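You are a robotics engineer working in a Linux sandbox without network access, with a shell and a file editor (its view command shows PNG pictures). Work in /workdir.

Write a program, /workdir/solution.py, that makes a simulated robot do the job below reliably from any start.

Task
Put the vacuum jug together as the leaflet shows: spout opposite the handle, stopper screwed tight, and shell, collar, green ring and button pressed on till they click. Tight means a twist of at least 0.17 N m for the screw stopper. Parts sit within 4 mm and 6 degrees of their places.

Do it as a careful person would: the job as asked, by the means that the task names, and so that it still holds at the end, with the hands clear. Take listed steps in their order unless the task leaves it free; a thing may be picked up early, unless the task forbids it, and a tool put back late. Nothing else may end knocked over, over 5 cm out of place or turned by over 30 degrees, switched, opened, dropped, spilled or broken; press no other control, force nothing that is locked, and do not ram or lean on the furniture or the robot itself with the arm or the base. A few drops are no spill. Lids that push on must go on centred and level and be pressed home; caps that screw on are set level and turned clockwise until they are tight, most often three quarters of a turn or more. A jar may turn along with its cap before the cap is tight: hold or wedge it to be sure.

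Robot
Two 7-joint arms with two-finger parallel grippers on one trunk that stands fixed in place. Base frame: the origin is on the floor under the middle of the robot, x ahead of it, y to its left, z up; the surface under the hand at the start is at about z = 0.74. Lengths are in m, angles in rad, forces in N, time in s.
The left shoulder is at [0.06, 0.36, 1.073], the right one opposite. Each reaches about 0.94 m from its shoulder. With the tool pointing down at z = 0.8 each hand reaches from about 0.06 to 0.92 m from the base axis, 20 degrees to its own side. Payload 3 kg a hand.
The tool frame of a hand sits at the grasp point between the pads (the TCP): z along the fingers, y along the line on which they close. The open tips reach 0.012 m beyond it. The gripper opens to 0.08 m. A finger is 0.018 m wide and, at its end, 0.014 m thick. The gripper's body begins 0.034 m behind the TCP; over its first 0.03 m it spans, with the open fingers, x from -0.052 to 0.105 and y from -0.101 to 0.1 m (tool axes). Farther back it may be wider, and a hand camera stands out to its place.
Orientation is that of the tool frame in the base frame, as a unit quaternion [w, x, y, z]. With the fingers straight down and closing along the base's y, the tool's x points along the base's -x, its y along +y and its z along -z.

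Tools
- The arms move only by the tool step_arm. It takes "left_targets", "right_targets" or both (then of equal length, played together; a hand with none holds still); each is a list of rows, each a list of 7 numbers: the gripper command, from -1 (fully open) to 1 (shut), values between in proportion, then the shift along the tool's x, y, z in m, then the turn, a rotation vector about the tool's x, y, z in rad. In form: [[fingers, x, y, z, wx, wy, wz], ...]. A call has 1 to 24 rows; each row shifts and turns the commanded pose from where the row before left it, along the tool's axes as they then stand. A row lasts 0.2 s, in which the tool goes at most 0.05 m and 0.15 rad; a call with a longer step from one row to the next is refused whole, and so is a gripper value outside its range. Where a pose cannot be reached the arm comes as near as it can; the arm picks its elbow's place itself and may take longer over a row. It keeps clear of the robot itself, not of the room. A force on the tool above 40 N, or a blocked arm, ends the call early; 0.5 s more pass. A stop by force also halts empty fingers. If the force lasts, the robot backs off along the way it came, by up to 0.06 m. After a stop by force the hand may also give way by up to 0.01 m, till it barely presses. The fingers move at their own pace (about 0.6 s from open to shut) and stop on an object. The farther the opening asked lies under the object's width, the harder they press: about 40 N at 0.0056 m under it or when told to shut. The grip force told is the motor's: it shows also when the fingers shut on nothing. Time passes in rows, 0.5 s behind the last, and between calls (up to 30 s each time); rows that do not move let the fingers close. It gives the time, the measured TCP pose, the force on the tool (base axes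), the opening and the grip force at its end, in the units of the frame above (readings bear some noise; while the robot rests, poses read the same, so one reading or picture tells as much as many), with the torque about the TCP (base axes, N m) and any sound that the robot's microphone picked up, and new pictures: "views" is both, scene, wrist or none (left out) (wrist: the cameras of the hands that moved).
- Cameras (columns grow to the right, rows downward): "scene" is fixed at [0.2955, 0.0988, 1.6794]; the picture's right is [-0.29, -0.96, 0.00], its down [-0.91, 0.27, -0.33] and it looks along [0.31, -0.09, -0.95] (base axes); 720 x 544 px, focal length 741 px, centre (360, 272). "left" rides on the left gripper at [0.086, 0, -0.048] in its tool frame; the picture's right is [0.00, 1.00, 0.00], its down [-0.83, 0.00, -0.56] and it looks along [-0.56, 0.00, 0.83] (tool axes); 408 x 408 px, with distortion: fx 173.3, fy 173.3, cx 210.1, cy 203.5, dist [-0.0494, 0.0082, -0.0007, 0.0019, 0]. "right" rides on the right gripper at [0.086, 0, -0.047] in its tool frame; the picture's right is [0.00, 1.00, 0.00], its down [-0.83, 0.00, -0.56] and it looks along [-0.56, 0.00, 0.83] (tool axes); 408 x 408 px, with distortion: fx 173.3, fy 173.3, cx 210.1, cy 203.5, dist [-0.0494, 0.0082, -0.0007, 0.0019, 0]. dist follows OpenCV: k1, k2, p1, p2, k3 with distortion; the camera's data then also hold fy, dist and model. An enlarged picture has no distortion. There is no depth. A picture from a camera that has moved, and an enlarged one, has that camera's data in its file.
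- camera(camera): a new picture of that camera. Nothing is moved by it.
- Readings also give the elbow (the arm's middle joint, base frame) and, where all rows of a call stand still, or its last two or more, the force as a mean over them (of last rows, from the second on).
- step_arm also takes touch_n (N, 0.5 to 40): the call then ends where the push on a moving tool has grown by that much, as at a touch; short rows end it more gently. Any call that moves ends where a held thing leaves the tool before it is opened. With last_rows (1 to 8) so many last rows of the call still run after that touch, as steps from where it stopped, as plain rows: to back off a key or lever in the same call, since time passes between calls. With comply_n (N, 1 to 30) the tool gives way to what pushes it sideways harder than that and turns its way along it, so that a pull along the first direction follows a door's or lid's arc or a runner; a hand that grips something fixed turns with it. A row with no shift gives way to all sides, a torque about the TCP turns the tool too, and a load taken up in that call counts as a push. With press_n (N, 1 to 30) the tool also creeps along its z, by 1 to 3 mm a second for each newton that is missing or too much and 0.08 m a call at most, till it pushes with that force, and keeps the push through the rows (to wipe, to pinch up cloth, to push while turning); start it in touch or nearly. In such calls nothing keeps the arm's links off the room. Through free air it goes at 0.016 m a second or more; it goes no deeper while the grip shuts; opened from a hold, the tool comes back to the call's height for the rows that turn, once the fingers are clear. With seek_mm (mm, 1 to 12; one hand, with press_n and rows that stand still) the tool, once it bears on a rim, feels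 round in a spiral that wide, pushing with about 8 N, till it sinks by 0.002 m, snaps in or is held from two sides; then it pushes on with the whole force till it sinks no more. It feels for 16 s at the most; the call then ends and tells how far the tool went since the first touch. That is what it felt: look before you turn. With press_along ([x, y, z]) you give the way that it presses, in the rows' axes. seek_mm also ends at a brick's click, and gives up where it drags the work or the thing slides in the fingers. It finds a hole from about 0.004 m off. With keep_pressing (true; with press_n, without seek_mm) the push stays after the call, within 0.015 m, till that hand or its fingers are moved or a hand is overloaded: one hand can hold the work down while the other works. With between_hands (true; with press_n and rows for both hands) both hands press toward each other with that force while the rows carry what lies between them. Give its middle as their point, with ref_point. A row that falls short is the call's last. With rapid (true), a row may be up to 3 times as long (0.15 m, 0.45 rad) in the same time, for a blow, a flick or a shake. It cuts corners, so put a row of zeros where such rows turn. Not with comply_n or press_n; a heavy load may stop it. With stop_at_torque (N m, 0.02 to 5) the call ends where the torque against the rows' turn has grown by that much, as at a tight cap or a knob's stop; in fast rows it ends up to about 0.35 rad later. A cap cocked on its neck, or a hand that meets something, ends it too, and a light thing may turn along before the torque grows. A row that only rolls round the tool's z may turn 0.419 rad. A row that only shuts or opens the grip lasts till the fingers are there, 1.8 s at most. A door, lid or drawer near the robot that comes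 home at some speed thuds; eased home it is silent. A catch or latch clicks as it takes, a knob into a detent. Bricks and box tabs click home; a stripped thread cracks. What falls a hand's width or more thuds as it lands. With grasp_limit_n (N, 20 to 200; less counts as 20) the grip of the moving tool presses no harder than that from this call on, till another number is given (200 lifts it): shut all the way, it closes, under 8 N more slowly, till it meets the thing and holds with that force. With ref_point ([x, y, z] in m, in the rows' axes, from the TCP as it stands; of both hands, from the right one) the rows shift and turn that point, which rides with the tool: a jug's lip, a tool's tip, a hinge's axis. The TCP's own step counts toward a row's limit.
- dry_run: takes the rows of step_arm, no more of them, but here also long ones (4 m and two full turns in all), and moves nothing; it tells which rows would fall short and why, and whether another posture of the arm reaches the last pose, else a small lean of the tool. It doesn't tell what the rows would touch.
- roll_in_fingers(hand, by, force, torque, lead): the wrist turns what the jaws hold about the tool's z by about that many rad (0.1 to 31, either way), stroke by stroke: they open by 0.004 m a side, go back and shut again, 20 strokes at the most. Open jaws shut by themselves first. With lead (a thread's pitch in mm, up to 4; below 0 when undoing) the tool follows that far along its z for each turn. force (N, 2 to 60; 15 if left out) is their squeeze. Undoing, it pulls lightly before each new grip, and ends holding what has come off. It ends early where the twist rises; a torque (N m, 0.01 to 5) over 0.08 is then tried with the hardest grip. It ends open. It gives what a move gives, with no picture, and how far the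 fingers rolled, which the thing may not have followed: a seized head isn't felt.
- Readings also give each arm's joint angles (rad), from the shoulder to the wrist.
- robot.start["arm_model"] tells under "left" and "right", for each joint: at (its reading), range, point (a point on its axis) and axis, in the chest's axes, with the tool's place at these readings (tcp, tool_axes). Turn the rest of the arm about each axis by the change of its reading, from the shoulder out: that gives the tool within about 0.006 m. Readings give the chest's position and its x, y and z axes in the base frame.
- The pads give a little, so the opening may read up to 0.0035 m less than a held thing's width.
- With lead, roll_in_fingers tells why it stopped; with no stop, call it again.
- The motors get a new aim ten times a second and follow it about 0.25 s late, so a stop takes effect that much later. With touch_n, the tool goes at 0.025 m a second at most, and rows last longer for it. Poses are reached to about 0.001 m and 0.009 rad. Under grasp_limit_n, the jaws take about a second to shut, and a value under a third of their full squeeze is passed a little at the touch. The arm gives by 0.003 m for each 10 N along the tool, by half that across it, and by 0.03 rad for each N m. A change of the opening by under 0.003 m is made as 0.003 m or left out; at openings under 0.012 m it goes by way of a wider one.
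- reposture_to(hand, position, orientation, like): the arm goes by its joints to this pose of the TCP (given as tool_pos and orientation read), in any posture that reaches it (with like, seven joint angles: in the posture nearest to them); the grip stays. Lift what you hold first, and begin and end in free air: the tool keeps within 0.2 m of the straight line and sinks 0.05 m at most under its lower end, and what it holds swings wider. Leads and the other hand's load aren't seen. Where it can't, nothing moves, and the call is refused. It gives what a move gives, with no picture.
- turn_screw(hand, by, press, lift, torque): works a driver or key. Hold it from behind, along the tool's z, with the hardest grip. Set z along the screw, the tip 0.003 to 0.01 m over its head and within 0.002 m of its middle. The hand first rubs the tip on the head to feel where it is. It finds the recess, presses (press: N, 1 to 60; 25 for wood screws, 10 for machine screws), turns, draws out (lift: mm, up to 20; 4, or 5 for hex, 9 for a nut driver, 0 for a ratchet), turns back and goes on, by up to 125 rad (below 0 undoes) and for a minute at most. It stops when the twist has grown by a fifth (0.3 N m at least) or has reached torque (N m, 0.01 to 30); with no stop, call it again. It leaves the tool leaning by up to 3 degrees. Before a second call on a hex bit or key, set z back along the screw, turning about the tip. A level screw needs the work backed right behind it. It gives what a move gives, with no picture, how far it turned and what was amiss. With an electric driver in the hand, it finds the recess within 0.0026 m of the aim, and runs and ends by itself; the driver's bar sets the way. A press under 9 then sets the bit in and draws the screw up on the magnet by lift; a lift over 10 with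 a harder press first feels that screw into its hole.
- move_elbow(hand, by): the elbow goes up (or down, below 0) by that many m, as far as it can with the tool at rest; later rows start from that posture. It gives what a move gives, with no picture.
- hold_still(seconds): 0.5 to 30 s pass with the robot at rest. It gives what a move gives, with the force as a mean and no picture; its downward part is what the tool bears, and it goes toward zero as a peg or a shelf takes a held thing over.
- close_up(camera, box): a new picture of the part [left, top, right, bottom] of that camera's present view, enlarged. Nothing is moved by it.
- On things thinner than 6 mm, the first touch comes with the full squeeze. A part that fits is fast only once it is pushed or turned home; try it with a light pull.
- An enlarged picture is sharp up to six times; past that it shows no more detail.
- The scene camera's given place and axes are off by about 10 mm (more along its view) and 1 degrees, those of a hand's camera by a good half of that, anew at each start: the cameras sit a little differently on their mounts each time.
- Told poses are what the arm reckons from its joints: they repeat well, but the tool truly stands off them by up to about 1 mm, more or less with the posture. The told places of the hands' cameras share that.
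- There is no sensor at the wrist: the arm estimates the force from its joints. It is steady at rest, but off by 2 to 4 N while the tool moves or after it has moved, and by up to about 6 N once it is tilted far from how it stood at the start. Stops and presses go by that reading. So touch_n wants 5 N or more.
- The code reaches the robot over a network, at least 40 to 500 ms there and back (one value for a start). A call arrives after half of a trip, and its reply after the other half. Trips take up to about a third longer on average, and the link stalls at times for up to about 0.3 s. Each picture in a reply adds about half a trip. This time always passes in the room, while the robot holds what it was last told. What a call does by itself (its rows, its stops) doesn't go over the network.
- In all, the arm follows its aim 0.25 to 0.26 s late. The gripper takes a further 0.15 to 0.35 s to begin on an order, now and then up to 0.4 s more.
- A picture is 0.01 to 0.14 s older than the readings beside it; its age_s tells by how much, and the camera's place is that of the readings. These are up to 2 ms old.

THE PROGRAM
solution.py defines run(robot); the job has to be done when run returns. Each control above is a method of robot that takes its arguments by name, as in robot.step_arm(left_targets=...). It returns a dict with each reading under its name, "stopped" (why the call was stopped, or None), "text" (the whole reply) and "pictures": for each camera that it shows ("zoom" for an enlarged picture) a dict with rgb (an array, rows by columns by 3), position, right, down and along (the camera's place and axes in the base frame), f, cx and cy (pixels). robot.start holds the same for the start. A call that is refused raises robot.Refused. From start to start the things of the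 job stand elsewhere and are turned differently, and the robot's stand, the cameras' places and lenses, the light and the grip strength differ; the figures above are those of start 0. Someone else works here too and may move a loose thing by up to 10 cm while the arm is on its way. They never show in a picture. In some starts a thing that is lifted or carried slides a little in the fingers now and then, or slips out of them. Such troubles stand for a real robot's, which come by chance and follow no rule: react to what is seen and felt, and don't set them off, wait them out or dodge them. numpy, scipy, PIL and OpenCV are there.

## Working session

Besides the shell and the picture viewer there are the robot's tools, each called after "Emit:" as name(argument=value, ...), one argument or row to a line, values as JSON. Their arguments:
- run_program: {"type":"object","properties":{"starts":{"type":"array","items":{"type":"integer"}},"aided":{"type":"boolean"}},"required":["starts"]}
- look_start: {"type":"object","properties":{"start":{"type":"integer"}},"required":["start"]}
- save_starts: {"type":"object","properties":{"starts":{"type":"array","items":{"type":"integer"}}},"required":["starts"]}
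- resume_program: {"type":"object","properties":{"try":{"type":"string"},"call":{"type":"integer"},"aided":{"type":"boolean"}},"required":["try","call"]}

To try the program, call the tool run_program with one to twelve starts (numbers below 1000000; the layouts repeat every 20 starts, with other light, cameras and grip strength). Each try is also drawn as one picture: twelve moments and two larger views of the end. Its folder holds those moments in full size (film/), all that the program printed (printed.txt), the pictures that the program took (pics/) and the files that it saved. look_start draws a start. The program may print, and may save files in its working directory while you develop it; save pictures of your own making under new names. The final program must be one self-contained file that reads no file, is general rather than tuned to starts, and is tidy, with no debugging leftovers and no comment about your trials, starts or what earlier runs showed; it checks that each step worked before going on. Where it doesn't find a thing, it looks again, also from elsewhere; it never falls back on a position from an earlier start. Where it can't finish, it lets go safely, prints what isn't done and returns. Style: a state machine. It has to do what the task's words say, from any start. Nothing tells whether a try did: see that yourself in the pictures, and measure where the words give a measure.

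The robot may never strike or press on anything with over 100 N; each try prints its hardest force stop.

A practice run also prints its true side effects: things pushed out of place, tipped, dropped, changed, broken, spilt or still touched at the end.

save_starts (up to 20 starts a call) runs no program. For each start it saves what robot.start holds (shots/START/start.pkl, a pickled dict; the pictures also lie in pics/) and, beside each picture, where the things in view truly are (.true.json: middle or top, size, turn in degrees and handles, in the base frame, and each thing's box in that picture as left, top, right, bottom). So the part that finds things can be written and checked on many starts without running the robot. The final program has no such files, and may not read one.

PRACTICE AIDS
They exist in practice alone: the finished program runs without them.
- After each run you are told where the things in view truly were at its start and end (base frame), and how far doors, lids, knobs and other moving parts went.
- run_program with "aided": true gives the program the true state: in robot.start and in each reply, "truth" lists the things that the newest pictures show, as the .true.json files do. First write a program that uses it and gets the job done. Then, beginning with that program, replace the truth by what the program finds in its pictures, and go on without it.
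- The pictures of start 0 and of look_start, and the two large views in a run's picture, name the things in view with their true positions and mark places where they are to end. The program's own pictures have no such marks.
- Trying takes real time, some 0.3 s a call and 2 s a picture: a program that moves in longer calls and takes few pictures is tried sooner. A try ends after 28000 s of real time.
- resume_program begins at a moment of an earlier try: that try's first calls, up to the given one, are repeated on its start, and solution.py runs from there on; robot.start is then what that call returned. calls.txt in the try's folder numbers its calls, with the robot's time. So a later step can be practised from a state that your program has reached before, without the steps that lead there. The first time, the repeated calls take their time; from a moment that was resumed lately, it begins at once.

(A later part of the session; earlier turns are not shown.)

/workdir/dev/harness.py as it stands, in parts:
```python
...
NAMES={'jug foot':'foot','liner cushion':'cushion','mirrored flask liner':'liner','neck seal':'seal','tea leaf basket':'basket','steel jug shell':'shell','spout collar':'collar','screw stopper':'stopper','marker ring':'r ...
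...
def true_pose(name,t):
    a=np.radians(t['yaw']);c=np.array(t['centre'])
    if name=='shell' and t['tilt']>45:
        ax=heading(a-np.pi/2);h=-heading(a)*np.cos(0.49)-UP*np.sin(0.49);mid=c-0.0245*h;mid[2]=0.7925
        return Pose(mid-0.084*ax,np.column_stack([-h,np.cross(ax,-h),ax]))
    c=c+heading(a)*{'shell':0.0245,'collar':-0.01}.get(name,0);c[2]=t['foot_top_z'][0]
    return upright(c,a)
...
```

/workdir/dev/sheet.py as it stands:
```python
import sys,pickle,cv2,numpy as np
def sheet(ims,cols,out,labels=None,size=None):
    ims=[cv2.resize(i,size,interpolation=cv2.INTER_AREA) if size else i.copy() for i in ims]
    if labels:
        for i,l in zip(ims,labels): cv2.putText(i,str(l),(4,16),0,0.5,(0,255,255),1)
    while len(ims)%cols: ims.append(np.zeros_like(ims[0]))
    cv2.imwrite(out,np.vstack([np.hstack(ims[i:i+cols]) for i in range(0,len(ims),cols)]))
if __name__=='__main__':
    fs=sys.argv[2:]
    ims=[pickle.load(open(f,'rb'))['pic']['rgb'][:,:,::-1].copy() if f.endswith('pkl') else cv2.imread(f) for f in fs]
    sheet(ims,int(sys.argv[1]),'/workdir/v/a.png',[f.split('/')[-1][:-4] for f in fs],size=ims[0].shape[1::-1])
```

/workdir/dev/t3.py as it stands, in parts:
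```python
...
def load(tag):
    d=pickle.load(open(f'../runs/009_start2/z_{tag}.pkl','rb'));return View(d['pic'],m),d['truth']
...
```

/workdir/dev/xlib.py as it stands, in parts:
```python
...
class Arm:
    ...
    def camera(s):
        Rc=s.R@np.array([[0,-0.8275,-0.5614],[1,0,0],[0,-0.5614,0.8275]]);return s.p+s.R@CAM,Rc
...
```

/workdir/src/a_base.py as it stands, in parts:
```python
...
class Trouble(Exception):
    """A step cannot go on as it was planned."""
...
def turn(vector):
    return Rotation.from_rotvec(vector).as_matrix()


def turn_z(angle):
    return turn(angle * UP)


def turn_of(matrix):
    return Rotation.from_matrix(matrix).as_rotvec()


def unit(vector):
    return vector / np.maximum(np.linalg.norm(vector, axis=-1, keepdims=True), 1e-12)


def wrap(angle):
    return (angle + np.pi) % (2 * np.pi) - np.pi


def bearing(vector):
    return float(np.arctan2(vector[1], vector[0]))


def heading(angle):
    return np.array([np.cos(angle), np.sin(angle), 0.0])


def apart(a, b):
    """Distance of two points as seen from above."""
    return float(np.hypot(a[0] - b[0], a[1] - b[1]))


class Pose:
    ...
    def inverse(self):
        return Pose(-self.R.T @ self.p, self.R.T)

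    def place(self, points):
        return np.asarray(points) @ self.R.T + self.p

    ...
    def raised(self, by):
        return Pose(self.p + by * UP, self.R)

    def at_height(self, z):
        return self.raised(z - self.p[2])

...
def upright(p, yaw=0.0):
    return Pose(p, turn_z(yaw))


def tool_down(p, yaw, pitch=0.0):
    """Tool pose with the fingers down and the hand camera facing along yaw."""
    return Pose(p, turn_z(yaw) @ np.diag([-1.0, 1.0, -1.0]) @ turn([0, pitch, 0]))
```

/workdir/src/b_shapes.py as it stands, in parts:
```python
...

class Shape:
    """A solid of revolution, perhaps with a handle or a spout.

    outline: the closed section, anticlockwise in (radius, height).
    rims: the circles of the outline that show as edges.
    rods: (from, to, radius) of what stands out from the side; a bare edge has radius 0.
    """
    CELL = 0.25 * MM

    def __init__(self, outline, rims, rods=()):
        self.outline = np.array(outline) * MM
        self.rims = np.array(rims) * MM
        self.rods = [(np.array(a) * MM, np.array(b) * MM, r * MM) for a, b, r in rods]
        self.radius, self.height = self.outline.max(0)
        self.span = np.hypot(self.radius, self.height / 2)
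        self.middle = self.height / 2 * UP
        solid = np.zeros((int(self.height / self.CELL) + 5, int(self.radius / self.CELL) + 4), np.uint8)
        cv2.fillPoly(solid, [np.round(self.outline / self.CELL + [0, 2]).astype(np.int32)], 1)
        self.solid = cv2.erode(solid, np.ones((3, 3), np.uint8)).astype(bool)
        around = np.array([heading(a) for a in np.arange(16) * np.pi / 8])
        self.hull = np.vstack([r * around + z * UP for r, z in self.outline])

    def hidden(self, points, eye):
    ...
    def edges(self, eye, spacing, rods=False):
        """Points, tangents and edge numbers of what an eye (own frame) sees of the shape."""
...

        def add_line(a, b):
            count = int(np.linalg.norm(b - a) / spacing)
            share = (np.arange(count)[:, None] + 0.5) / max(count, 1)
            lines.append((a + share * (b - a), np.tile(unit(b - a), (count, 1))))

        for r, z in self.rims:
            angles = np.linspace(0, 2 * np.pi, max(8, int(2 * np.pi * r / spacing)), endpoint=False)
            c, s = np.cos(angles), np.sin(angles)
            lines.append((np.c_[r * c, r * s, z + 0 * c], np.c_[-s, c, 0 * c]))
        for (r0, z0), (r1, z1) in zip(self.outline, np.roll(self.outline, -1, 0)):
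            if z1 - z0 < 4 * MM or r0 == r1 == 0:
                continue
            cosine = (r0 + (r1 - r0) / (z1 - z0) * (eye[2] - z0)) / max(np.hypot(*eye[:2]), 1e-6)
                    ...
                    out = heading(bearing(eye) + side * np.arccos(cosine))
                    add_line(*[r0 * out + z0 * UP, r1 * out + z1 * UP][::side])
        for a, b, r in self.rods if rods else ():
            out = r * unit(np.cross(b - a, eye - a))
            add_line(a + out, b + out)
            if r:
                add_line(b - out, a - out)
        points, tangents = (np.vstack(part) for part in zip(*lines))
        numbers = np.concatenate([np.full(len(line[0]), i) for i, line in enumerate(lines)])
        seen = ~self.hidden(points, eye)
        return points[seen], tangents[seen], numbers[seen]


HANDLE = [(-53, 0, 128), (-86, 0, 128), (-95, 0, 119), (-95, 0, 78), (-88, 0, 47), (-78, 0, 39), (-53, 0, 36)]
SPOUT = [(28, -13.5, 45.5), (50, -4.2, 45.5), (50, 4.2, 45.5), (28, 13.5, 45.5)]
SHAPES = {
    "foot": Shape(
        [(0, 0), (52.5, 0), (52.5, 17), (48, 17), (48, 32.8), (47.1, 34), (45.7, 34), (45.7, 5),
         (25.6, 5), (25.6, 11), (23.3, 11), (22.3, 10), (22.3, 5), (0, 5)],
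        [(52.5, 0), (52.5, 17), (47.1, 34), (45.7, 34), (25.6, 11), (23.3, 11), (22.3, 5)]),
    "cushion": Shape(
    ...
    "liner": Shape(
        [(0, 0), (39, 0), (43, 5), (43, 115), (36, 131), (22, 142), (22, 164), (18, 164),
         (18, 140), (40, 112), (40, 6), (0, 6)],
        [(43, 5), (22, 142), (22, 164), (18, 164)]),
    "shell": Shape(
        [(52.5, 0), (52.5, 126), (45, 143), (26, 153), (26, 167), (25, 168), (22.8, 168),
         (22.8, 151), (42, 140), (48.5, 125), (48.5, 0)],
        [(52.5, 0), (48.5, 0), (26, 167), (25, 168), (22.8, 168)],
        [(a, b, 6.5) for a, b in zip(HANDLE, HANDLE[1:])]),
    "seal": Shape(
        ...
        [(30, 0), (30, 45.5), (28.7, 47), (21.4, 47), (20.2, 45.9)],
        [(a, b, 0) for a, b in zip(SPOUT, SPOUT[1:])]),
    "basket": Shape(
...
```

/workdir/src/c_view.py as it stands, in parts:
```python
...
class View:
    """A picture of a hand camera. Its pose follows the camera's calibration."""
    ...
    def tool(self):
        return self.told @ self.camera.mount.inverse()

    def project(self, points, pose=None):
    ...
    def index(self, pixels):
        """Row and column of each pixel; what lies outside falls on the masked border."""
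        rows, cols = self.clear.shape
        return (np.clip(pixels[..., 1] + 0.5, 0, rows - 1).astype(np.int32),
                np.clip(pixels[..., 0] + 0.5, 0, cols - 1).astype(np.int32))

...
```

View /workdir/start0/pics/000_scene.png

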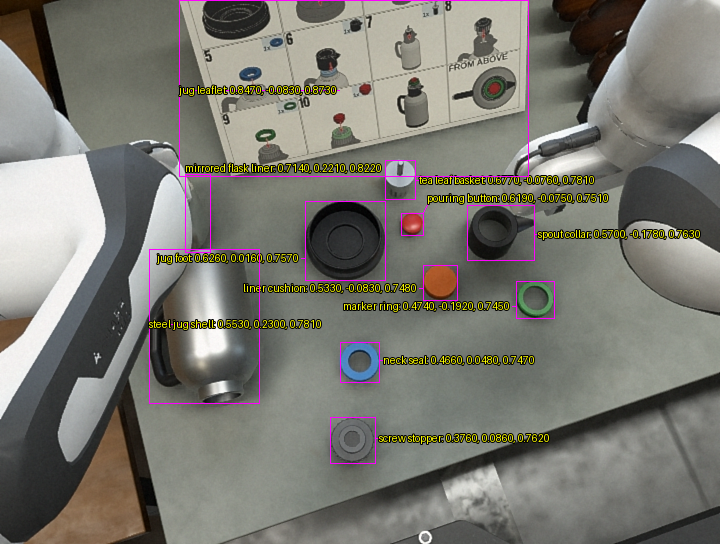

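```bash
cd /workdir; cat > dev/t5.py <<'E'
from harness import *
for i in range(20):
    s=pickle.load(open(f'/workdir/shots/{i}/start.pkl','rb'))
    out=[]
    for h in('left','right'):
        m=s['arm_model'][h];pic=s['pictures'][h]
        T=Pose(np.array(m['tcp'])+[0,0,1.073],Rotation.from_matrix(np.array(m['tool_axes']).T).as_matrix())
        q=s[h+'_orientation'];T2=Pose(s[h+'_tool_pos'],Rotation.from_quat(q[1:]+q[:1]).as_matrix())
        C=Pose(pic['position'],np.column_stack([pic['right'],pic['down'],pic['along']]))
        M=T.inverse()@C;M2=T2.inverse()@C
        out+=[(M.p*1e3).round(1),M.R[:,2].round(4),(M2.p*1e3).round(1)]
    if i<8: print(i,*out,s['chest position'])
print(s['left_orientation'],s['left_tool_pos'],s['left_joint angles'],pic['position'],pic['along'],pic.keys())
E
cd dev; python3 t5.py; cat ../runs/008_start2/solution.py | tail -30; cat t3.py
```

```text
0 [ 86.2   0.2 -48.1] [-0.562  0.     0.827] [ 85.9   0.1 -48.2] [ 85.1   0.1 -46.2] [-0.562  0.     0.827] [ 85.3  -0.3 -46.2] [-0.0, 0.0002, 1.0731]
1 [ 86.7  -0.2 -48.4] [-0.563  0.002  0.826] [ 86.7  -0.4 -48.4] [ 84.8   0.5 -45.8] [-0.563  0.002  0.826] [ 85.    0.2 -45.5] [-0.0, 0.0, 1.073]
2 [ 85.3   0.9 -48.4] [-0.563 -0.     0.826] [ 85.4   0.5 -48.3] [ 86.7  -0.4 -46. ] [-0.563 -0.     0.826] [ 86.9  -0.5 -45.8] [0.0002, 0.0001, 1.0729]
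3 [ 86.3   0.7 -48.6] [-0.562  0.     0.827] [ 86.3   0.7 -48.7] [ 85.3  -0.9 -45.7] [-0.562  0.     0.827] [ 85.1  -0.8 -45.8] [-0.0, -0.0001, 1.0728]
4 [ 85.2  -0.6 -48.4] [-0.562 -0.001  0.827] [ 85.4  -0.6 -48.5] [ 86.1   0.7 -46.1] [-0.562 -0.     0.827] [ 85.9   0.6 -46.1] [0.0001, -0.0, 1.0729]
5 [ 86.7  -0.3 -48.2] [-0.562 -0.001  0.827] [ 86.6  -0.4 -48. ] [ 84.9   0.6 -46.1] [-0.563 -0.     0.827] [ 84.8   0.2 -46.2] [0.0001, -0.0001, 1.0731]
6 [ 85.1   0.2 -48.4] [-0.562 -0.     0.827] [ 85.3   0.1 -48.3] [ 86.4   0.3 -46.1] [-0.562 -0.     0.827] [ 86.4  -0.1 -46.1] [-0.0, -0.0002, 1.0729]
7 [ 86.4   0.3 -48.2] [-0.563  0.001  0.826] [ 86.4   0.6 -48.4] [ 85.4  -0.9 -45.9] [-0.563  0.001  0.826] [ 85.5  -0.7 -45.8] [0.0001, -0.0001, 1.0731]
[0.0, 0.0, 1.0, 0.0] [0.4797, 0.0726, 1.0466] [0.447, -0.089, 0.15, 2.239, 0.016, 0.991, 0.588] [ 0.38  -0.372  1.042] [ 0.562  0.001 -0.827] dict_keys(['position', 'right', 'down', 'along', 'f', 'cx', 'cy', 'fy', 'dist', 'model', 'age_s', 'rgb'])
    A.go([c[0],c[1],hi],down(yaw),quiet=True)
def opening(w): return 1-2*w/0.08
def axis(t,off):
    a=np.radians(t['yaw']);return np.array(t['centre'][:2])+off*np.array([np.cos(a),np.sin(a)])

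def tell(o): print('   >>',' | '.join(l for l in o['text'].split('\n') if not any(l.startswith(k) for k in ('chest','left_joint ','right_joint ','left_elbow','right_elbow'))))
def tell1(o,h): print('   >>',' | '.join(l for l in o['text'].split('\n') if not any(l.startswith(k) for k in ('chest',h+'_joint ',h+' joints',h+'_elbow','right_' if h=='left' else 'left_'))))
def run(robot):
    L=Arm(robot,'left');A=Arm(robot,'right');A.truth=T=L.truth
    np.set_printoptions(suppress=True,precision=4,linewidth=150)
    A.go([0.35,-0.5,1.15],quiet=True)
    for nm,tag in [('neck seal','seal'),('screw stopper','stop')]:
        c=np.array(T[nm]['centre']);i=0
        for h,pitch in [(0.97,0),(0.89,0),(0.95,0.5)]:
            for yaw in [-2.2,-1.1,0,1.1,2.2]:
                if pitch and abs(yaw)>1.2: continue
                L.go([c[0],c[1],h],down(yaw,pitch),quiet=True)
                p0,R0=L.p,L.R
                if i%2==0:
                    L.take(robot.hold_still(seconds=1.0))
                o=L.zoom(c,0.035,f'{tag}{i:02d}');pic=o['pictures']['zoom']
                if tag=='seal': print(i,(L.p-p0)*1e3,(L.p-L.cp)*1e3,L.R.T@(pic['position']-L.p)*1e3,'has pose' if 'left_tool_pos' in o else '')
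                i+=1
        L.go([c[0],c[1],0.99],down(0),quiet=True)
    print(o.keys(),robot.camera(camera='left').keys())
    o=L.step([[-1,0,0,0.01,0,0,0]],views='wrist');pic=o['pictures']['left'];print(L.R.T@(pic['position']-L.p)*1e3)
    o=L.step([[-1,0.02,0,0.01,0,0,0]],views='wrist');pic=o['pictures']['left'];print(L.R.T@(pic['position']-L.p)*1e3)
    o=L.step([[-1,0.02,0,0.01,0,0,0.1]],views='wrist');pic=o['pictures']['left'];print(L.R.T@(pic['position']-L.p)*1e3)
    for k in range(3):
        L.take(robot.hold_still(seconds=0.5));pic=robot.camera(camera='left')['pictures']['left'];print(L.p,pic['position'])
from vis0 import *
import sys
m=np.load('m008.npy')[:6]
def load(tag):
    d=pickle.load(open(f'../runs/009_start2/z_{tag}.pkl','rb'));return View(d['pic'],m),d['truth']
def rz(tags,nm,z,cs,rmax,zmax,off=0,zmin=-1):
    vs=[load(t)[0] for t in tags];t=load(tags[0])[1][nm]
    a=np.radians(t['yaw']);c=np.array([t['centre'][0]+off*np.cos(a),t['centre'][1]+off*np.sin(a),0.74+z*1e-3])
    A=0;b=0
    for v in vs:
        c1,e=fitcirc(v,c,[(r*1e-3,0) for r in cs]);d=(c1-v.p)/np.linalg.norm(c1-v.p);M=np.eye(3)-np.outer(d,d);A=A+M;b=b+M@v.p
    c2=np.linalg.solve(A,b);print(nm,((c2-c)*1e3).round(2))
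    rr=np.arange(0,rmax,0.125);zz=np.arange(zmin,zmax,0.125);out=[]
    for v in vs:
        gx,gy=cv2.Sobel(v.im,-1,1,0)/8,cv2.Sobel(v.im,-1,0,1)/8;acc=0
        for A in np.arange(90)*np.pi/45:
            P=np.array([c2[0],c2[1],c2[2]-z*1e-3])+np.stack(np.broadcast_arrays(rr[None]*np.cos(A),rr[None]*np.sin(A),zz[:,None]),-1)*1e-3
            q=v.proj(P);tt=v.proj(P+1e-4*np.array([-np.sin(A),np.cos(A),0]))-q;tt/=np.linalg.norm(tt,axis=2)[...,None];q=q.astype(np.float32)
            g=cv2.remap(gx,q[...,0],q[...,1],1)*tt[...,1:]-cv2.remap(gy,q[...,0],q[...,1],1)*tt[...,:1]
            acc=acc+np.sqrt(np.linalg.norm(g,axis=2))
        out.append(acc/90)
    o=np.dstack(out);S=o.sum(2);mx=cv2.dilate(S,np.ones((9,5)));k=np.argwhere((S==mx)&(S>np.percentile(S,90)));k=sorted(k,key=lambda i:-S[tuple(i)])[:14]
    print([(round(float(rr[j]),1),round(float(zz[i]),1),round(float(S[i,j]),2)) for i,j in k])
    return (np.clip(o/o.max((0,1)),0,1)**2*255).astype(np.uint8)[::-1]
ims=[rz(['foot0','foot1','foot2'],'jug foot',34,[46,48],56,38),
rz(['seal0','seal1','seal2'],'neck seal',14,[14.55],28,38),
rz(['ring0','ring1','ring2'],'marker ring',11,[16.55],28,38),
rz(['cush0','cush1','cush2'],'liner cushion',16,[21.2],25,38),
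rz(['but0','but1','but2'],'pouring button',19,[14],18,38),]
ims2=[rz(['stop0','stop1','stop2'],'screw stopper',44,[9.6,15.1],30,60),
rz(['col0','col1','col2'],'spout collar',47,[21.45,28.5],34,60,-0.01),
rz(['bask0','bask1','bask2'],'tea leaf basket',55,[19.25],24,86,zmin=25),
rz(['liner3','liner4','liner5'],'mirrored flask liner',164,[22,18],46,170,zmin=109)]
a=np.hstack(ims);b=np.hstack(ims2);b=np.pad(b,((0,0),(0,a.shape[1]-b.shape[1]),(0,0)))
cv2.imwrite('../v/a.png',np.vstack([a,b]))
```

```bash
cd /workdir; cat runs/008_start2/printed.txt | cut -c1-200 | head -30; python3 - <<E
import pickle,numpy as np
d=pickle.load(open('runs/008_start2/z_seal03.pkl','rb'))
print({k:v for k,v in d['pic'].items() if k!='rgb'},d['p'])
print(d['truth']['neck seal'])
s=pickle.load(open('runs/010_start20/survey.pkl','rb'))
print({k:v for k,v in s['views'][0][1].items() if k!='rgb'})
E
```

```text
0 [ 0.  -0.1  0. ] [-0.4 -0.5 -0.2] [ 86.7633   0.5378 -48.3224] 
1 [0. 0. 0.] [-0.5 -0.2 -0.2] [ 86.0289   1.1996 -48.0546] 
2 [-0.1  0.4  0.1] [-0.1 -0.7  0.1] [ 85.3051   0.8293 -48.4707] 
3 [0. 0. 0.] [-0.8 -0.4 -0.1] [ 85.3367   0.0259 -48.5108] 
4 [ 0.   1.4 -1.2] [-0.8 -0.4  0.3] [ 85.5351  -0.6761 -48.3491] 
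5 [0. 0. 0.] [0. 0. 0.] [ 85.619   -0.6216 -48.349 ] 
6 [ 0.  -0.1  0. ] [ 0.  -0.1  0. ] [ 85.4513  -0.7306 -48.3492] 
7 [0. 0. 0.] [-0.3  0.   0.1] [ 84.9936   0.2606 -48.3909] 
8 [0.  0.1 0.1] [ 0.3 -0.3 -0.4] [ 84.8478  -0.0794 -48.3116] 
9 [0. 0. 0.] [-0.3 -0.6  0.2] [ 85.5681  -0.533  -48.2828] 
10 [ 0.  -0.1  0.1] [ 0.  -0.1  0.1] [ 85.487   -0.4592 -48.1826] 
11 [0. 0. 0.] [-0.7  0.1 -0.8] [ 85.7539   0.8114 -48.7043] 
12 [ 0.  -0.1 -0.1] [-0.7  0.3 -0.4] [ 85.5341   0.0871 -48.968 ] 
dict_keys(['stopped', 'text', '5.96 times; it has an f, cx and cy of its own', 'truth', 'pictures']) dict_keys(['stopped', 'text', 'taken', 'truth', 'pictures'])
[ 84.9945   0.7    -48.4604]
[ 85.1955   0.7703 -48.3297]
[ 85.3915   0.6819 -48.3296]
[0.3386 0.0383 0.9607] [0.2539 0.0473 1.0094]
[0.3386 0.0383 0.9607] [0.254  0.0473 1.0094]
[0.3386 0.0383 0.9607] [0.254  0.0473 1.0094]
{'position': array([ 0.6095, -0.0674,  1.0185]), 'right': array([-0.8908,  0.4545, -0.0027]), 'down': array([0.3748, 0.738 , 0.5612]), 'along': array([ 0.257 ,  0.499 , -0.8276]), 'f': 1022.6, 'cx': 205.3, 'cy': 511.3, 'age_s': 0.021} [0.6482 0.0086 0.9699]
{'name': 'neck seal', 'centre': [0.649, 0.009, 0.747], 'size': [0.049, 0.049, 0.014], 'yaw': 31.0, 'tilt': 0, 'foot_top_z': [0.74, 0.754]}
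{'position': array([0.2711, 0.2795, 1.1437]), 'right': array([ 0.0044,  1.    , -0.0022]), 'down': array([ 0.7974, -0.0022,  0.6034]), 'along': array([ 0.6034, -0.0043, -0.7974]), 'f': 173.3, 'cx': 210.1, 'cy': 203.5, 'fy': 173.3, 'dist': array([-0.0494,  0.0082, -0.0007,  0.0019,  0.    ]), 'model': 'radial', 'age_s': 0.041}
```

```bash
cd /workdir; python3 - <<E
import pickle
s=pickle.load(open('shots/12/start.pkl','rb'))
print(s['arm_model']['right'])
E
cat dev/survey_prog.py; python3 -c "
import json
for t in json.load(open('/workdir/shots/0/pics/000_scene.true.json'))['things'][8:]: print(t)
" ; ls shots/0/pics
```

```text
{'at': [0.04468, -0.21276, 0.07784, 2.27364, 0.01868, 1.07949, 0.11275], 'range': [[-2.86234, 2.86234], [-1.72788, 1.72788], [-2.86234, 2.86234], [0.10472, 3.03687], [-2.86234, 2.86234], [-0.57596, 3.12414], [-3.64774, 2.07694]], 'point': [[0.06, -0.36, 0.0], [0.06, -0.36, 0.0], [-0.0067, -0.363, 0.3089], [0.0733, -0.353, 0.3262], [0.4484, -0.3092, 0.2181], [0.4484, -0.3092, 0.2181], [0.5359, -0.2994, 0.1112]], 'axis': [[0.0, 0.0, 1.0], [-0.0447, 0.999, 0.0], [-0.211, -0.0094, 0.9774], [-0.1205, 0.9926, -0.0164], [0.8766, 0.0986, -0.4711], [-0.1118, 0.9937, 0.0001], [0.0007, 0.0002, -1.0]], 'slides': [False, False, False, False, False, False, False], 'tcp': [0.536, -0.2993, 0.0112], 'tool_axes': [[-1.0, 0.0007, -0.0007], [0.0007, 1.0, 0.0002], [0.0007, 0.0002, -1.0]]}
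def run(robot):
    L=Arm(robot,'left');A=Arm(robot,'right')
    log=[]
    for i,(x,dy,pitch) in enumerate([(0.36,0.115,-0.05),(0.59,0.115,0.3),(0.59,-0.115,0.3),(0.36,-0.115,-0.05)]):
        z=1.10
        rl=L.rows([([x,0.165+dy,z],down(0,pitch))]);rr=A.rows([([x,-0.185+dy,z],down(0,pitch))])
        n=max(len(rl),len(rr))+1;pad=lambda r:r+[[-1,0,0,0,0,0,0]]*(n-len(r))
        o=robot.step_arm(left_targets=pad(rl),right_targets=pad(rr),views='wrist')
        L.take(o);A.take(o);L.cp,L.cR=L.p,L.R;A.cp,A.cR=A.p,A.R
        L.tr(o)
        for h in('left','right'): log.append((h,o['pictures'][h]))
    pickle.dump(dict(views=log,truth=L.truth),open('survey.pkl','wb'))
{'name': 'marker ring', 'centre': [0.474, -0.192, 0.745], 'size': [0.047, 0.047, 0.011], 'yaw': 4.0, 'tilt': 0, 'foot_top_z': [0.74, 0.751], 'box': [516, 281, 554, 318]}
{'name': 'pouring button', 'centre': [0.619, -0.075, 0.751], 'size': [0.028, 0.028, 0.022], 'yaw': 175.0, 'tilt': 0, 'foot_top_z': [0.74, 0.761], 'box': [401, 213, 423, 235]}
{'name': 'oval serving board', 'centre': [0.668, -0.51, 0.832], 'size': [0.32, 0.154, 0.018], 'yaw': -90.0, 'tilt': 89, 'foot_top_z': [0.755, 0.909]}
{'name': 'jug leaflet', 'centre': [0.847, -0.083, 0.873], 'size': [0.42, 0.193, 0.265], 'yaw': -94.0, 'tilt': 0, 'foot_top_z': [0.74, 1.005], 'box': [179, 0, 528, 176]}
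000_left.json
000_left.png
000_left.true.json
000_right.json
000_right.png
000_right.true.json
000_scene.json
000_scene.png
000_scene.true.json
```

```bash
cd /workdir; python3 - <<'E'
import re
s=open('src/b_shapes.py').read()
s=s.replace('''    rims: the circles of the outline that show as edges.
''','''    rims: the circles of the outline that show as edges.
    bends: smooth circles of it, which show only against the background.
''')
s=s.replace("def __init__(self, outline, rims, rods=()):","def __init__(self, outline, rims, bends=(), rods=()):")
s=s.replace('''        self.rods = [(np''','''        self.bends = [outline.index(bend) for bend in bends]
        self.rods = [(np''')
s=s.replace('''        around = np.array([heading(a) for a in np.arange(16) * np.pi / 8])
        self.hull = np.vstack([r * around + z * UP for r, z in self.outline])
''','''        self.hull = np.vstack([circle(r, z, 6 * MM)[0] for r, z in self.outline])
        skin = [point for a, b in zip(self.outline, self.outline[1:]) if b[1] >= a[1] for point in line(a, b, 12 * MM)]
        self.cloud = np.vstack([self.hull, *(circle(r, z, 7 * MM)[0] for r, z in skin),
                                *(line(a, b, 7 * MM) + r * side for a, b, r in self.rods
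                                  for side in np.vstack([np.eye(3), -np.eye(3)]))])
''')
s=s.replace('''        def add_line(a, b):
            count = int(np.linalg.norm(b - a) / spacing)
            share = (np.arange(count)[:, None] + 0.5) / max(count, 1)
            lines.append((a + share * (b - a), np.tile(unit(b - a), (count, 1))))

        for r, z in self.rims:
            angles = np.linspace(0, 2 * np.pi, max(8, int(2 * np.pi * r / spacing)), endpoint=False)
            c, s = np.cos(angles), np.sin(angles)
            lines.append((np.c_[r * c, r * s, z + 0 * c], np.c_[-s, c, 0 * c]))
''','''        def add_line(a, b):
            points = line(a, b, spacing)
            lines.append((points, np.tile(unit(b - a), (len(points), 1))))

        lines += [circle(r, z, spacing) for r, z in self.rims]
        for i in self.bends:
            points, tangents = circle(*self.outline[i], spacing)
            out = np.cross(tangents, UP)
            facing = [((dz * out - dr * UP) * (eye - points)).sum(1) > 0
                      for dr, dz in np.diff(self.outline[i - 1:i + 2], axis=0)]
            lines.append((points[facing[0] != facing[1]], tangents[facing[0] != facing[1]]))
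''')
s=s.replace("numbers = np.concatenate([np.full(len(line[0]), i) for i, line in enumerate(lines)])","numbers = np.concatenate([np.full(len(edge[0]), i) for i, edge in enumerate(lines)])")
s=s.replace('''class Shape:''','''def line(a, b, spacing):
    count = int(np.linalg.norm(b - a) / spacing)
    return a + (np.arange(count)[:, None] + 0.5) / max(count, 1) * (b - a)


def circle(r, z, spacing):
    """Points and tangents of a level circle."""
    angles = np.linspace(0, 2 * np.pi, max(8, int(2 * np.pi * r / spacing)), endpoint=False)
    c, s = np.cos(angles), np.sin(angles)
    return np.c_[r * c, r * s, z + 0 * c], np.c_[-s, c, 0 * c]


class Shape:''')
s=s.replace("HANDLE = [(-53, 0, 128), (-86, 0, 128), (-95, 0, 119), (-95, 0, 78), (-88, 0, 47), (-78, 0, 39), (-53, 0, 36)]","HANDLE = [(-53, 0, 128), (-82, 0, 127), (-91, 0, 118), (-95, 0, 85), (-88, 0, 47), (-78, 0, 39), (-53, 0, 36)]")
s=s.replace("(45, 143), (26, 153), (26, 167)","(45, 143), (26, 154), (26, 167)")
s=s.replace("        [(a, b, 6.5) for a, b in zip(HANDLE, HANDLE[1:])]),","        [(52.5, 126), (45, 143)], [(a, b, 6.5) for a, b in zip(HANDLE, HANDLE[1:])]),")
s=s.replace("        [(a, b, 0) for a, b in zip(SPOUT, SPOUT[1:])]),","        rods=[(a, b, 0) for a, b in zip(SPOUT, SPOUT[1:])]),")
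s=s.replace("(43, 115), (36, 131)","(43, 115), (35, 130)")
s=s.replace("[(43, 5), (22, 142), (22, 164), (18, 164)]),","[(43, 5), (22, 142), (22, 164), (18, 164)], [(43, 115), (35, 130)]),")
open('src/b_shapes.py','w').write(s)
E
cat > src/d_arm.py <<'E'

# ---------------------------------------------------------------- the arms

class Camera:
    """A hand camera: where it is told to sit on the tool, and the correction to that."""

    def __init__(self, picture, tool):
        self.fix = Pose()
        self.mount = Pose()
        self.lens = View(picture, self, 0.0)
        self.mount = tool.inverse() @ self.lens.told

    def frame(self, tool, points):
        """The square of the picture that shows these points, as far as it can."""
        pixels = self.lens.project(points, tool @ self.mount @ self.fix)
        size = min(self.lens.clear.shape)
        low, high = np.clip(pixels.min(0), 0, size), np.clip(pixels.max(0), 0, size)
        side = int(np.clip((high - low).max(), size / 6, size))
        left, top = np.clip((low + high - side) / 2, 0, size - side).astype(int).tolist()
        return [left, top, left + side, top + side]


class Arm:
    WIDEST = 0.08
    UPPER_ARM, FOREARM, WRIST_OFFSET, HAND = 0.3266, 0.3928, 0.088, 0.207
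    ROLL_RANGE = (-3.648, 2.077)

    def __init__(self, robot, side):
        self.robot, self.side = robot, side
        self.sign = 1 if side == "left" else -1
        self.shoulder = np.array([0.06, 0.36 * self.sign, 1.073])
        self.fingers = -1.0
        self.bias = np.zeros(3)
        self.read(robot.start)
        self.camera = Camera(robot.start["pictures"][side], self.pose)
        self.calibrated = False

    def read(self, reply):
        w, x, y, z = reply[f"{self.side}_orientation"]
        self.pose = Pose(reply[f"{self.side}_tool_pos"] + self.bias, Rotation.from_quat([x, y, z, w]).as_matrix())
        self.force = np.array(reply[f"{self.side}_force"])
        self.moment = np.array(reply[f"{self.side}_moment"])
        self.opening = reply[f"{self.side}_grip_width"]
        self.roll = reply[f"{self.side}_joint angles"][6]
        self.stopped = reply["stopped"]
        self.text = reply["text"]
        return reply

    def posture(self, tool):
        """Where elbow and wrist are for a tool pose, and the angle of the last joint."""
        root, elbow = tool.p - self.HAND * tool.axis, self.shoulder + self.UPPER_ARM * UP
        for _ in range(3):
            back = unit(elbow - root - (elbow - root) @ tool.axis * tool.axis)
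            wrist = root + self.WRIST_OFFSET * back
            span = np.linalg.norm(wrist - self.shoulder)
            out = (wrist - self.shoulder) / span
            cosine = np.clip((self.UPPER_ARM ** 2 + span ** 2 - self.FOREARM ** 2) / (2 * span * self.UPPER_ARM), -1, 1)
            elbow = self.shoulder + self.UPPER_ARM * (cosine * out + np.sqrt(1 - cosine ** 2) * unit(UP - out[2] * out))
        middle = np.mean(self.ROLL_RANGE)
        return elbow, wrist, middle + wrap(self.sign * bearing(back @ tool.R) - middle)

    def reaches(self, tool, spare_roll=0.15):
        _, wrist, roll = self.posture(tool)
        return (0.24 < np.linalg.norm(wrist - self.shoulder) < 0.705
                and self.ROLL_RANGE[0] + spare_roll < roll < self.ROLL_RANGE[1] - spare_roll)

    def sweep(self, start, goal):
        """Poses from start to goal, turning the way round that the last joint allows."""
        swing = bearing(goal.p - self.shoulder) - bearing(start.p - self.shoulder)
        likely = self.sign * (self.posture(goal)[2] - self.posture(start)[2]) + swing
        spin = likely + wrap(bearing(goal.R[:, 1]) - bearing(start.R[:, 1]) - likely)
        lean = turn_of((turn_z(spin) @ start.R).T @ goal.R)
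        count = int(max(np.linalg.norm(goal.p - start.p) / 0.04, np.hypot(spin, np.linalg.norm(lean)) / 0.13)) + 1
        return [Pose(start.p + share * (goal.p - start.p), turn_z(share * spin) @ start.R @ turn(share * lean))
                for share in np.arange(1, count + 1) / count]

    def rows(self, way, step=0.045):
        rows, last = [], self.pose
        for pose in way:
            shift, spin = pose.p - last.p, turn_of(last.R.T @ pose.R)
            count = int(max(np.linalg.norm(shift) / step, np.linalg.norm(spin) / 0.14)) + 1
            for i in range(count):
                axes = last.R @ turn(spin * i / count)
                rows.append([self.fingers, *(shift @ axes / count).tolist(), *(spin / count).tolist()])
            last = pose
        return rows

    def still(self, count=1):
        return [[self.fingers, 0, 0, 0, 0, 0, 0]] * count

    def play(self, rows, **options):
        for first in range(0, len(rows), 24):
            self.read(self.robot.step_arm(**{f"{self.side}_targets": rows[first:first + 24]}, **options))
            if self.stopped:
                break

    def move(self, *way, step=0.045, **options):
        self.play(self.rows(way, step) + self.still(), **options)

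    def set_fingers(self, opening):
        self.fingers = float(np.clip(1 - 2 * opening / self.WIDEST, -1, 1))

    def grip(self, opening, **options):
        self.set_fingers(opening)
        self.play(self.still(), **options)

    def look(self, points):
        """An enlarged picture of these points. It also tells the tool's pose more finely than the readings."""
        reply = self.robot.close_up(camera=self.side, box=self.camera.frame(self.pose, points))
        view = View(reply["pictures"]["zoom"], self.camera, self.opening)
        self.bias = self.bias + view.tool.p - self.pose.p
        self.pose = view.tool
        return view
E
cat > src/e_room.py <<'E'

# ---------------------------------------------------------------- keeping clear

HAND_BOXES = [([-0.053, -0.102, -0.16], [0.053, 0.102, -0.034]), ([0.0, -0.035, -0.12], [0.106, 0.035, -0.033])]
WRIST_RADIUS = 0.065
AMPLE = 0.03


def distance_to_segment(points, a, b):
    share = np.clip((points - a) @ (b - a) / ((b - a) @ (b - a)), 0, 1)
    return np.linalg.norm(points - a - share[:, None] * (b - a), axis=1).min()


def clearance(arm, tool, opening, obstacles, load=None):
    """The least gap between the arm at this pose and the obstacles (points) or the table.

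    load: the points of a held part, in the tool's frame.
    """
    boxes = HAND_BOXES + [([-0.01, -opening / 2 - 0.017, -0.012], [0.01, opening / 2 + 0.017, 0.012]),
                          ([-0.011, -opening / 2 - 0.028, -0.034], [0.011, opening / 2 + 0.028, -0.012])]
    if load is not None:
        boxes.append((load.min(0), load.max(0)))
    low, high = np.array(boxes).transpose(1, 0, 2)
    middles, halves = (low + high) / 2, (high - low) / 2
    gap = (tool.place(middles[:2])[:, 2] - halves[:2] @ np.abs(tool.R[2])).min() - TABLE_Z
    local = tool.local(obstacles)
    local = local[np.all((local > low.min(0) - AMPLE) & (local < high.max(0) + AMPLE), axis=1)]
    if len(local):
        gap = min(gap, np.linalg.norm(np.maximum(np.abs(local[:, None] - middles) - halves, 0), axis=2).min())
    elbow, wrist, _ = arm.posture(tool)
    root = tool.p - arm.HAND * tool.axis
    tall = obstacles[obstacles[:, 2] > min(root[2], wrist[2]) - WRIST_RADIUS - AMPLE]
    if len(tall):
        gap = min(gap, distance_to_segment(tall, root, wrist) - WRIST_RADIUS,
                  distance_to_segment(tall, wrist, elbow) - WRIST_RADIUS)
    return min(float(gap), AMPLE)


def descent_clearance(arm, tool, opening, obstacles, load=None):
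    """The least gap on the way down to this pose; below zero if it is out of reach."""
    if not (arm.reaches(tool) and arm.reaches(tool.raised(0.1))):
        return -1.0
    gap = AMPLE
    for lift in (0.0, 0.03, 0.07, 0.12, 0.18):
        if gap > 0:
            gap = min(gap, clearance(arm, tool.raised(lift), opening, obstacles, load))
    return gap


def route(arm, goal, opening, obstacles, load=None):
    """The lowest way to the goal (up, across and down) that keeps well clear of everything."""
    start = arm.pose
    best, best_gap = None, 0.0
    for height in np.arange(max(start.p[2], goal.p[2]), 1.32, 0.03):
        across = [start.at_height(height)] + arm.sweep(start.at_height(height), goal.at_height(height))
        gap = min(clearance(arm, pose, opening, obstacles, load) for pose in across[1:-1] or across)
        if gap > best_gap + 0.002:
            best, best_gap = across + [goal], gap
        if best_gap >= 0.02:
            break
    if best is None:
        raise Trouble("there is no free way for the arm")
    return best
E
cat >> dev/harness.py <<'E'
def box_cloud(pose,size,sp=0.012):
    ax=[np.linspace(-s/2,s/2,int(s/sp)+2) for s in size];g=np.stack(np.meshgrid(*ax,indexing='ij'),-1).reshape(-1,3)
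    return pose.place(g[(np.abs(g)>np.array(size)/2-1e-6).any(1)&(g[:,2]>-size[2]/2+1e-6)])
def true_fixtures(things):
    out=[]
    for t in things:
        if t['name']=='jug leaflet':
            a=np.radians(t['yaw']);w=heading(a);b=heading(a+np.pi/2);c=np.array(t['centre']);c[2]=0.74;f=c-0.097*b
            out.append(np.array([f+u*w+v*(0.134*b+0.265*UP) for u in np.linspace(-.21,.21,36) for v in np.linspace(0,1,25)]))
        elif 'board' in t['name']:
            c=np.array(t['centre']);c[2]=0.825
            out.append(box_cloud(upright(c),(0.09,0.32,0.17),0.015))
    return np.vstack(out) if out else np.zeros((0,3))
def true_things(start):
    T={}
    for f in glob.glob(f'/workdir/shots/{start%20}/pics/*.true.json'):
        for t in json.load(open(f))['things']: T[t['name'] if t['name'] in NAMES else t['name']+str(t['centre'])]=t
    return list(T.values())
class FakeRobot:
    def __init__(s,i): s.start=pickle.load(open(f'/workdir/shots/{i}/start.pkl','rb'))
E
cat > dev/t6.py <<'E'
from harness import *
GZ=dict(cushion=.019,liner=.157,seal=.0195,collar=.036,basket=.075,stopper=.036,ring=.016,button=.021)
GW=dict(cushion=.0432,liner=.044,seal=.0492,collar=.06,basket=.008,stopper=.0512,ring=.047,button=.028)
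ORDER=['cushion','liner','shell','seal','collar','basket','stopper','ring','button']
SEAT=dict(cushion=5,liner=21,shell=17,seal=179,collar=171,basket=145,stopper=200,ring=236,button=235)
for i in range(20):
    r=FakeRobot(i);arms=[Arm(r,'left'),Arm(r,'right')];th=true_things(i)
    P={NAMES[t['name']]:true_pose(NAMES[t['name']],t) for t in th if t['name'] in NAMES};fx=true_fixtures(th)
    F=P['foot'];line_=[];t0=time.time()
    if len(P)<10: print(i,'missing',set(SHAPES)-set(P))
    for n in ORDER:
        if n not in P: continue
        def obs(): return np.vstack([fx]+[p.place(SHAPES[k].cloud if not (k=='shell' and p.p[2]>0.75 and p.tilt<0.1) else SHAPES[k].hull) for k,p in P.items() if k!=n])
        O=obs();res=[]
        for a in arms:
            if n=='shell':
                if P[n].tilt<0.5: g=0.03
                else:
                    c=P[n].place([0,0,0.162]);y=bearing(P[n].axis)
                    g=max(descent_clearance(a,tool_down(c,y+(0 if s>0 else np.pi),s*lean),0.066,O) for lean in (0.5,0.7) for s in (-1,1))
                pl=max(descent_clearance(a,tool_down(F.p+0.19*UP,y,0),.05,fx) for y in np.arange(12)*np.pi/6)
            else:
                g=max(descent_clearance(a,tool_down(P[n].p+GZ[n]*UP,y,0),GW[n]+0.014,O) for y in np.arange(36)*np.pi/18)
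                Oj=np.vstack([fx]+[p.place(SHAPES[k].cloud) for k,p in P.items() if k!=n and apart(p.p,F.p)>0.01])
                pl=max(descent_clearance(a,tool_down(F.p+(GZ[n]+SEAT[n]*MM)*UP,y,0),GW[n]+0.008,Oj) for y in np.arange(18)*np.pi/9)
            res.append((int(g*1e3) if g>=0 else -1,int(pl*1e3) if pl>=0 else -1))
        if max(min(x) for x in res)<12: line_.append(f'{n} {res}')
        P[n]=upright(F.p+SEAT[n]*MM*UP)
    print(i,F.p[:2],'; '.join(line_),round(time.time()-t0,1))
E
cd dev; python3 t6.py
```

```text
0 [0.626 0.016] basket [(0, 30), (0, 30)]; button [(-1, 30), (-1, 30)] 1.2
1 [ 0.324 -0.055]  1.5
2 [0.514 0.07 ] cushion [(8, 28), (8, 28)]; seal [(-1, 30), (7, 30)] 1.4
3 [0.455 0.156] shell [(-1, 30), (-1, 30)] 1.7
4 [ 0.581 -0.014] seal [(1, 30), (1, 30)] 1.7
5 [0.491 0.087]  1.6
6 [0.61 0.05]  1.5
7 [ 0.544 -0.08 ]  1.0
8 [0.579 0.049] seal [(9, 30), (9, 30)] 1.6
9 [0.518 0.146] cushion [(30, 10), (30, 10)]; basket [(3, 30), (8, 30)] 1.5
10 [ 0.549 -0.088] cushion [(5, 30), (5, 30)]; shell [(8, 30), (8, 30)] 1.3
11 [0.463 0.011] cushion [(6, 30), (4, 30)] 1.5
12 [0.445 0.048] cushion [(-1, 20), (0, 20)]; collar [(9, 30), (9, 30)] 1.5
13 [ 0.541 -0.097] ring [(-1, 30), (-1, 30)] 1.5
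14 [0.47 0.01] shell [(0, 30), (0, 30)]; button [(-1, 30), (-1, 30)] 1.6
15 [0.609 0.134] cushion [(6, 11), (6, 11)]; shell [(0, 30), (0, 30)] 1.4
16 [0.557 0.07 ] collar [(-1, 30), (4, 30)] 1.5
17 [0.667 0.153]  1.4
18 [ 0.46  -0.024] cushion [(1, 30), (1, 30)]; shell [(-1, 30), (-1, 30)] 1.4
19 [0.325 0.011] cushion [(3, 15), (7, 15)] 1.4
```

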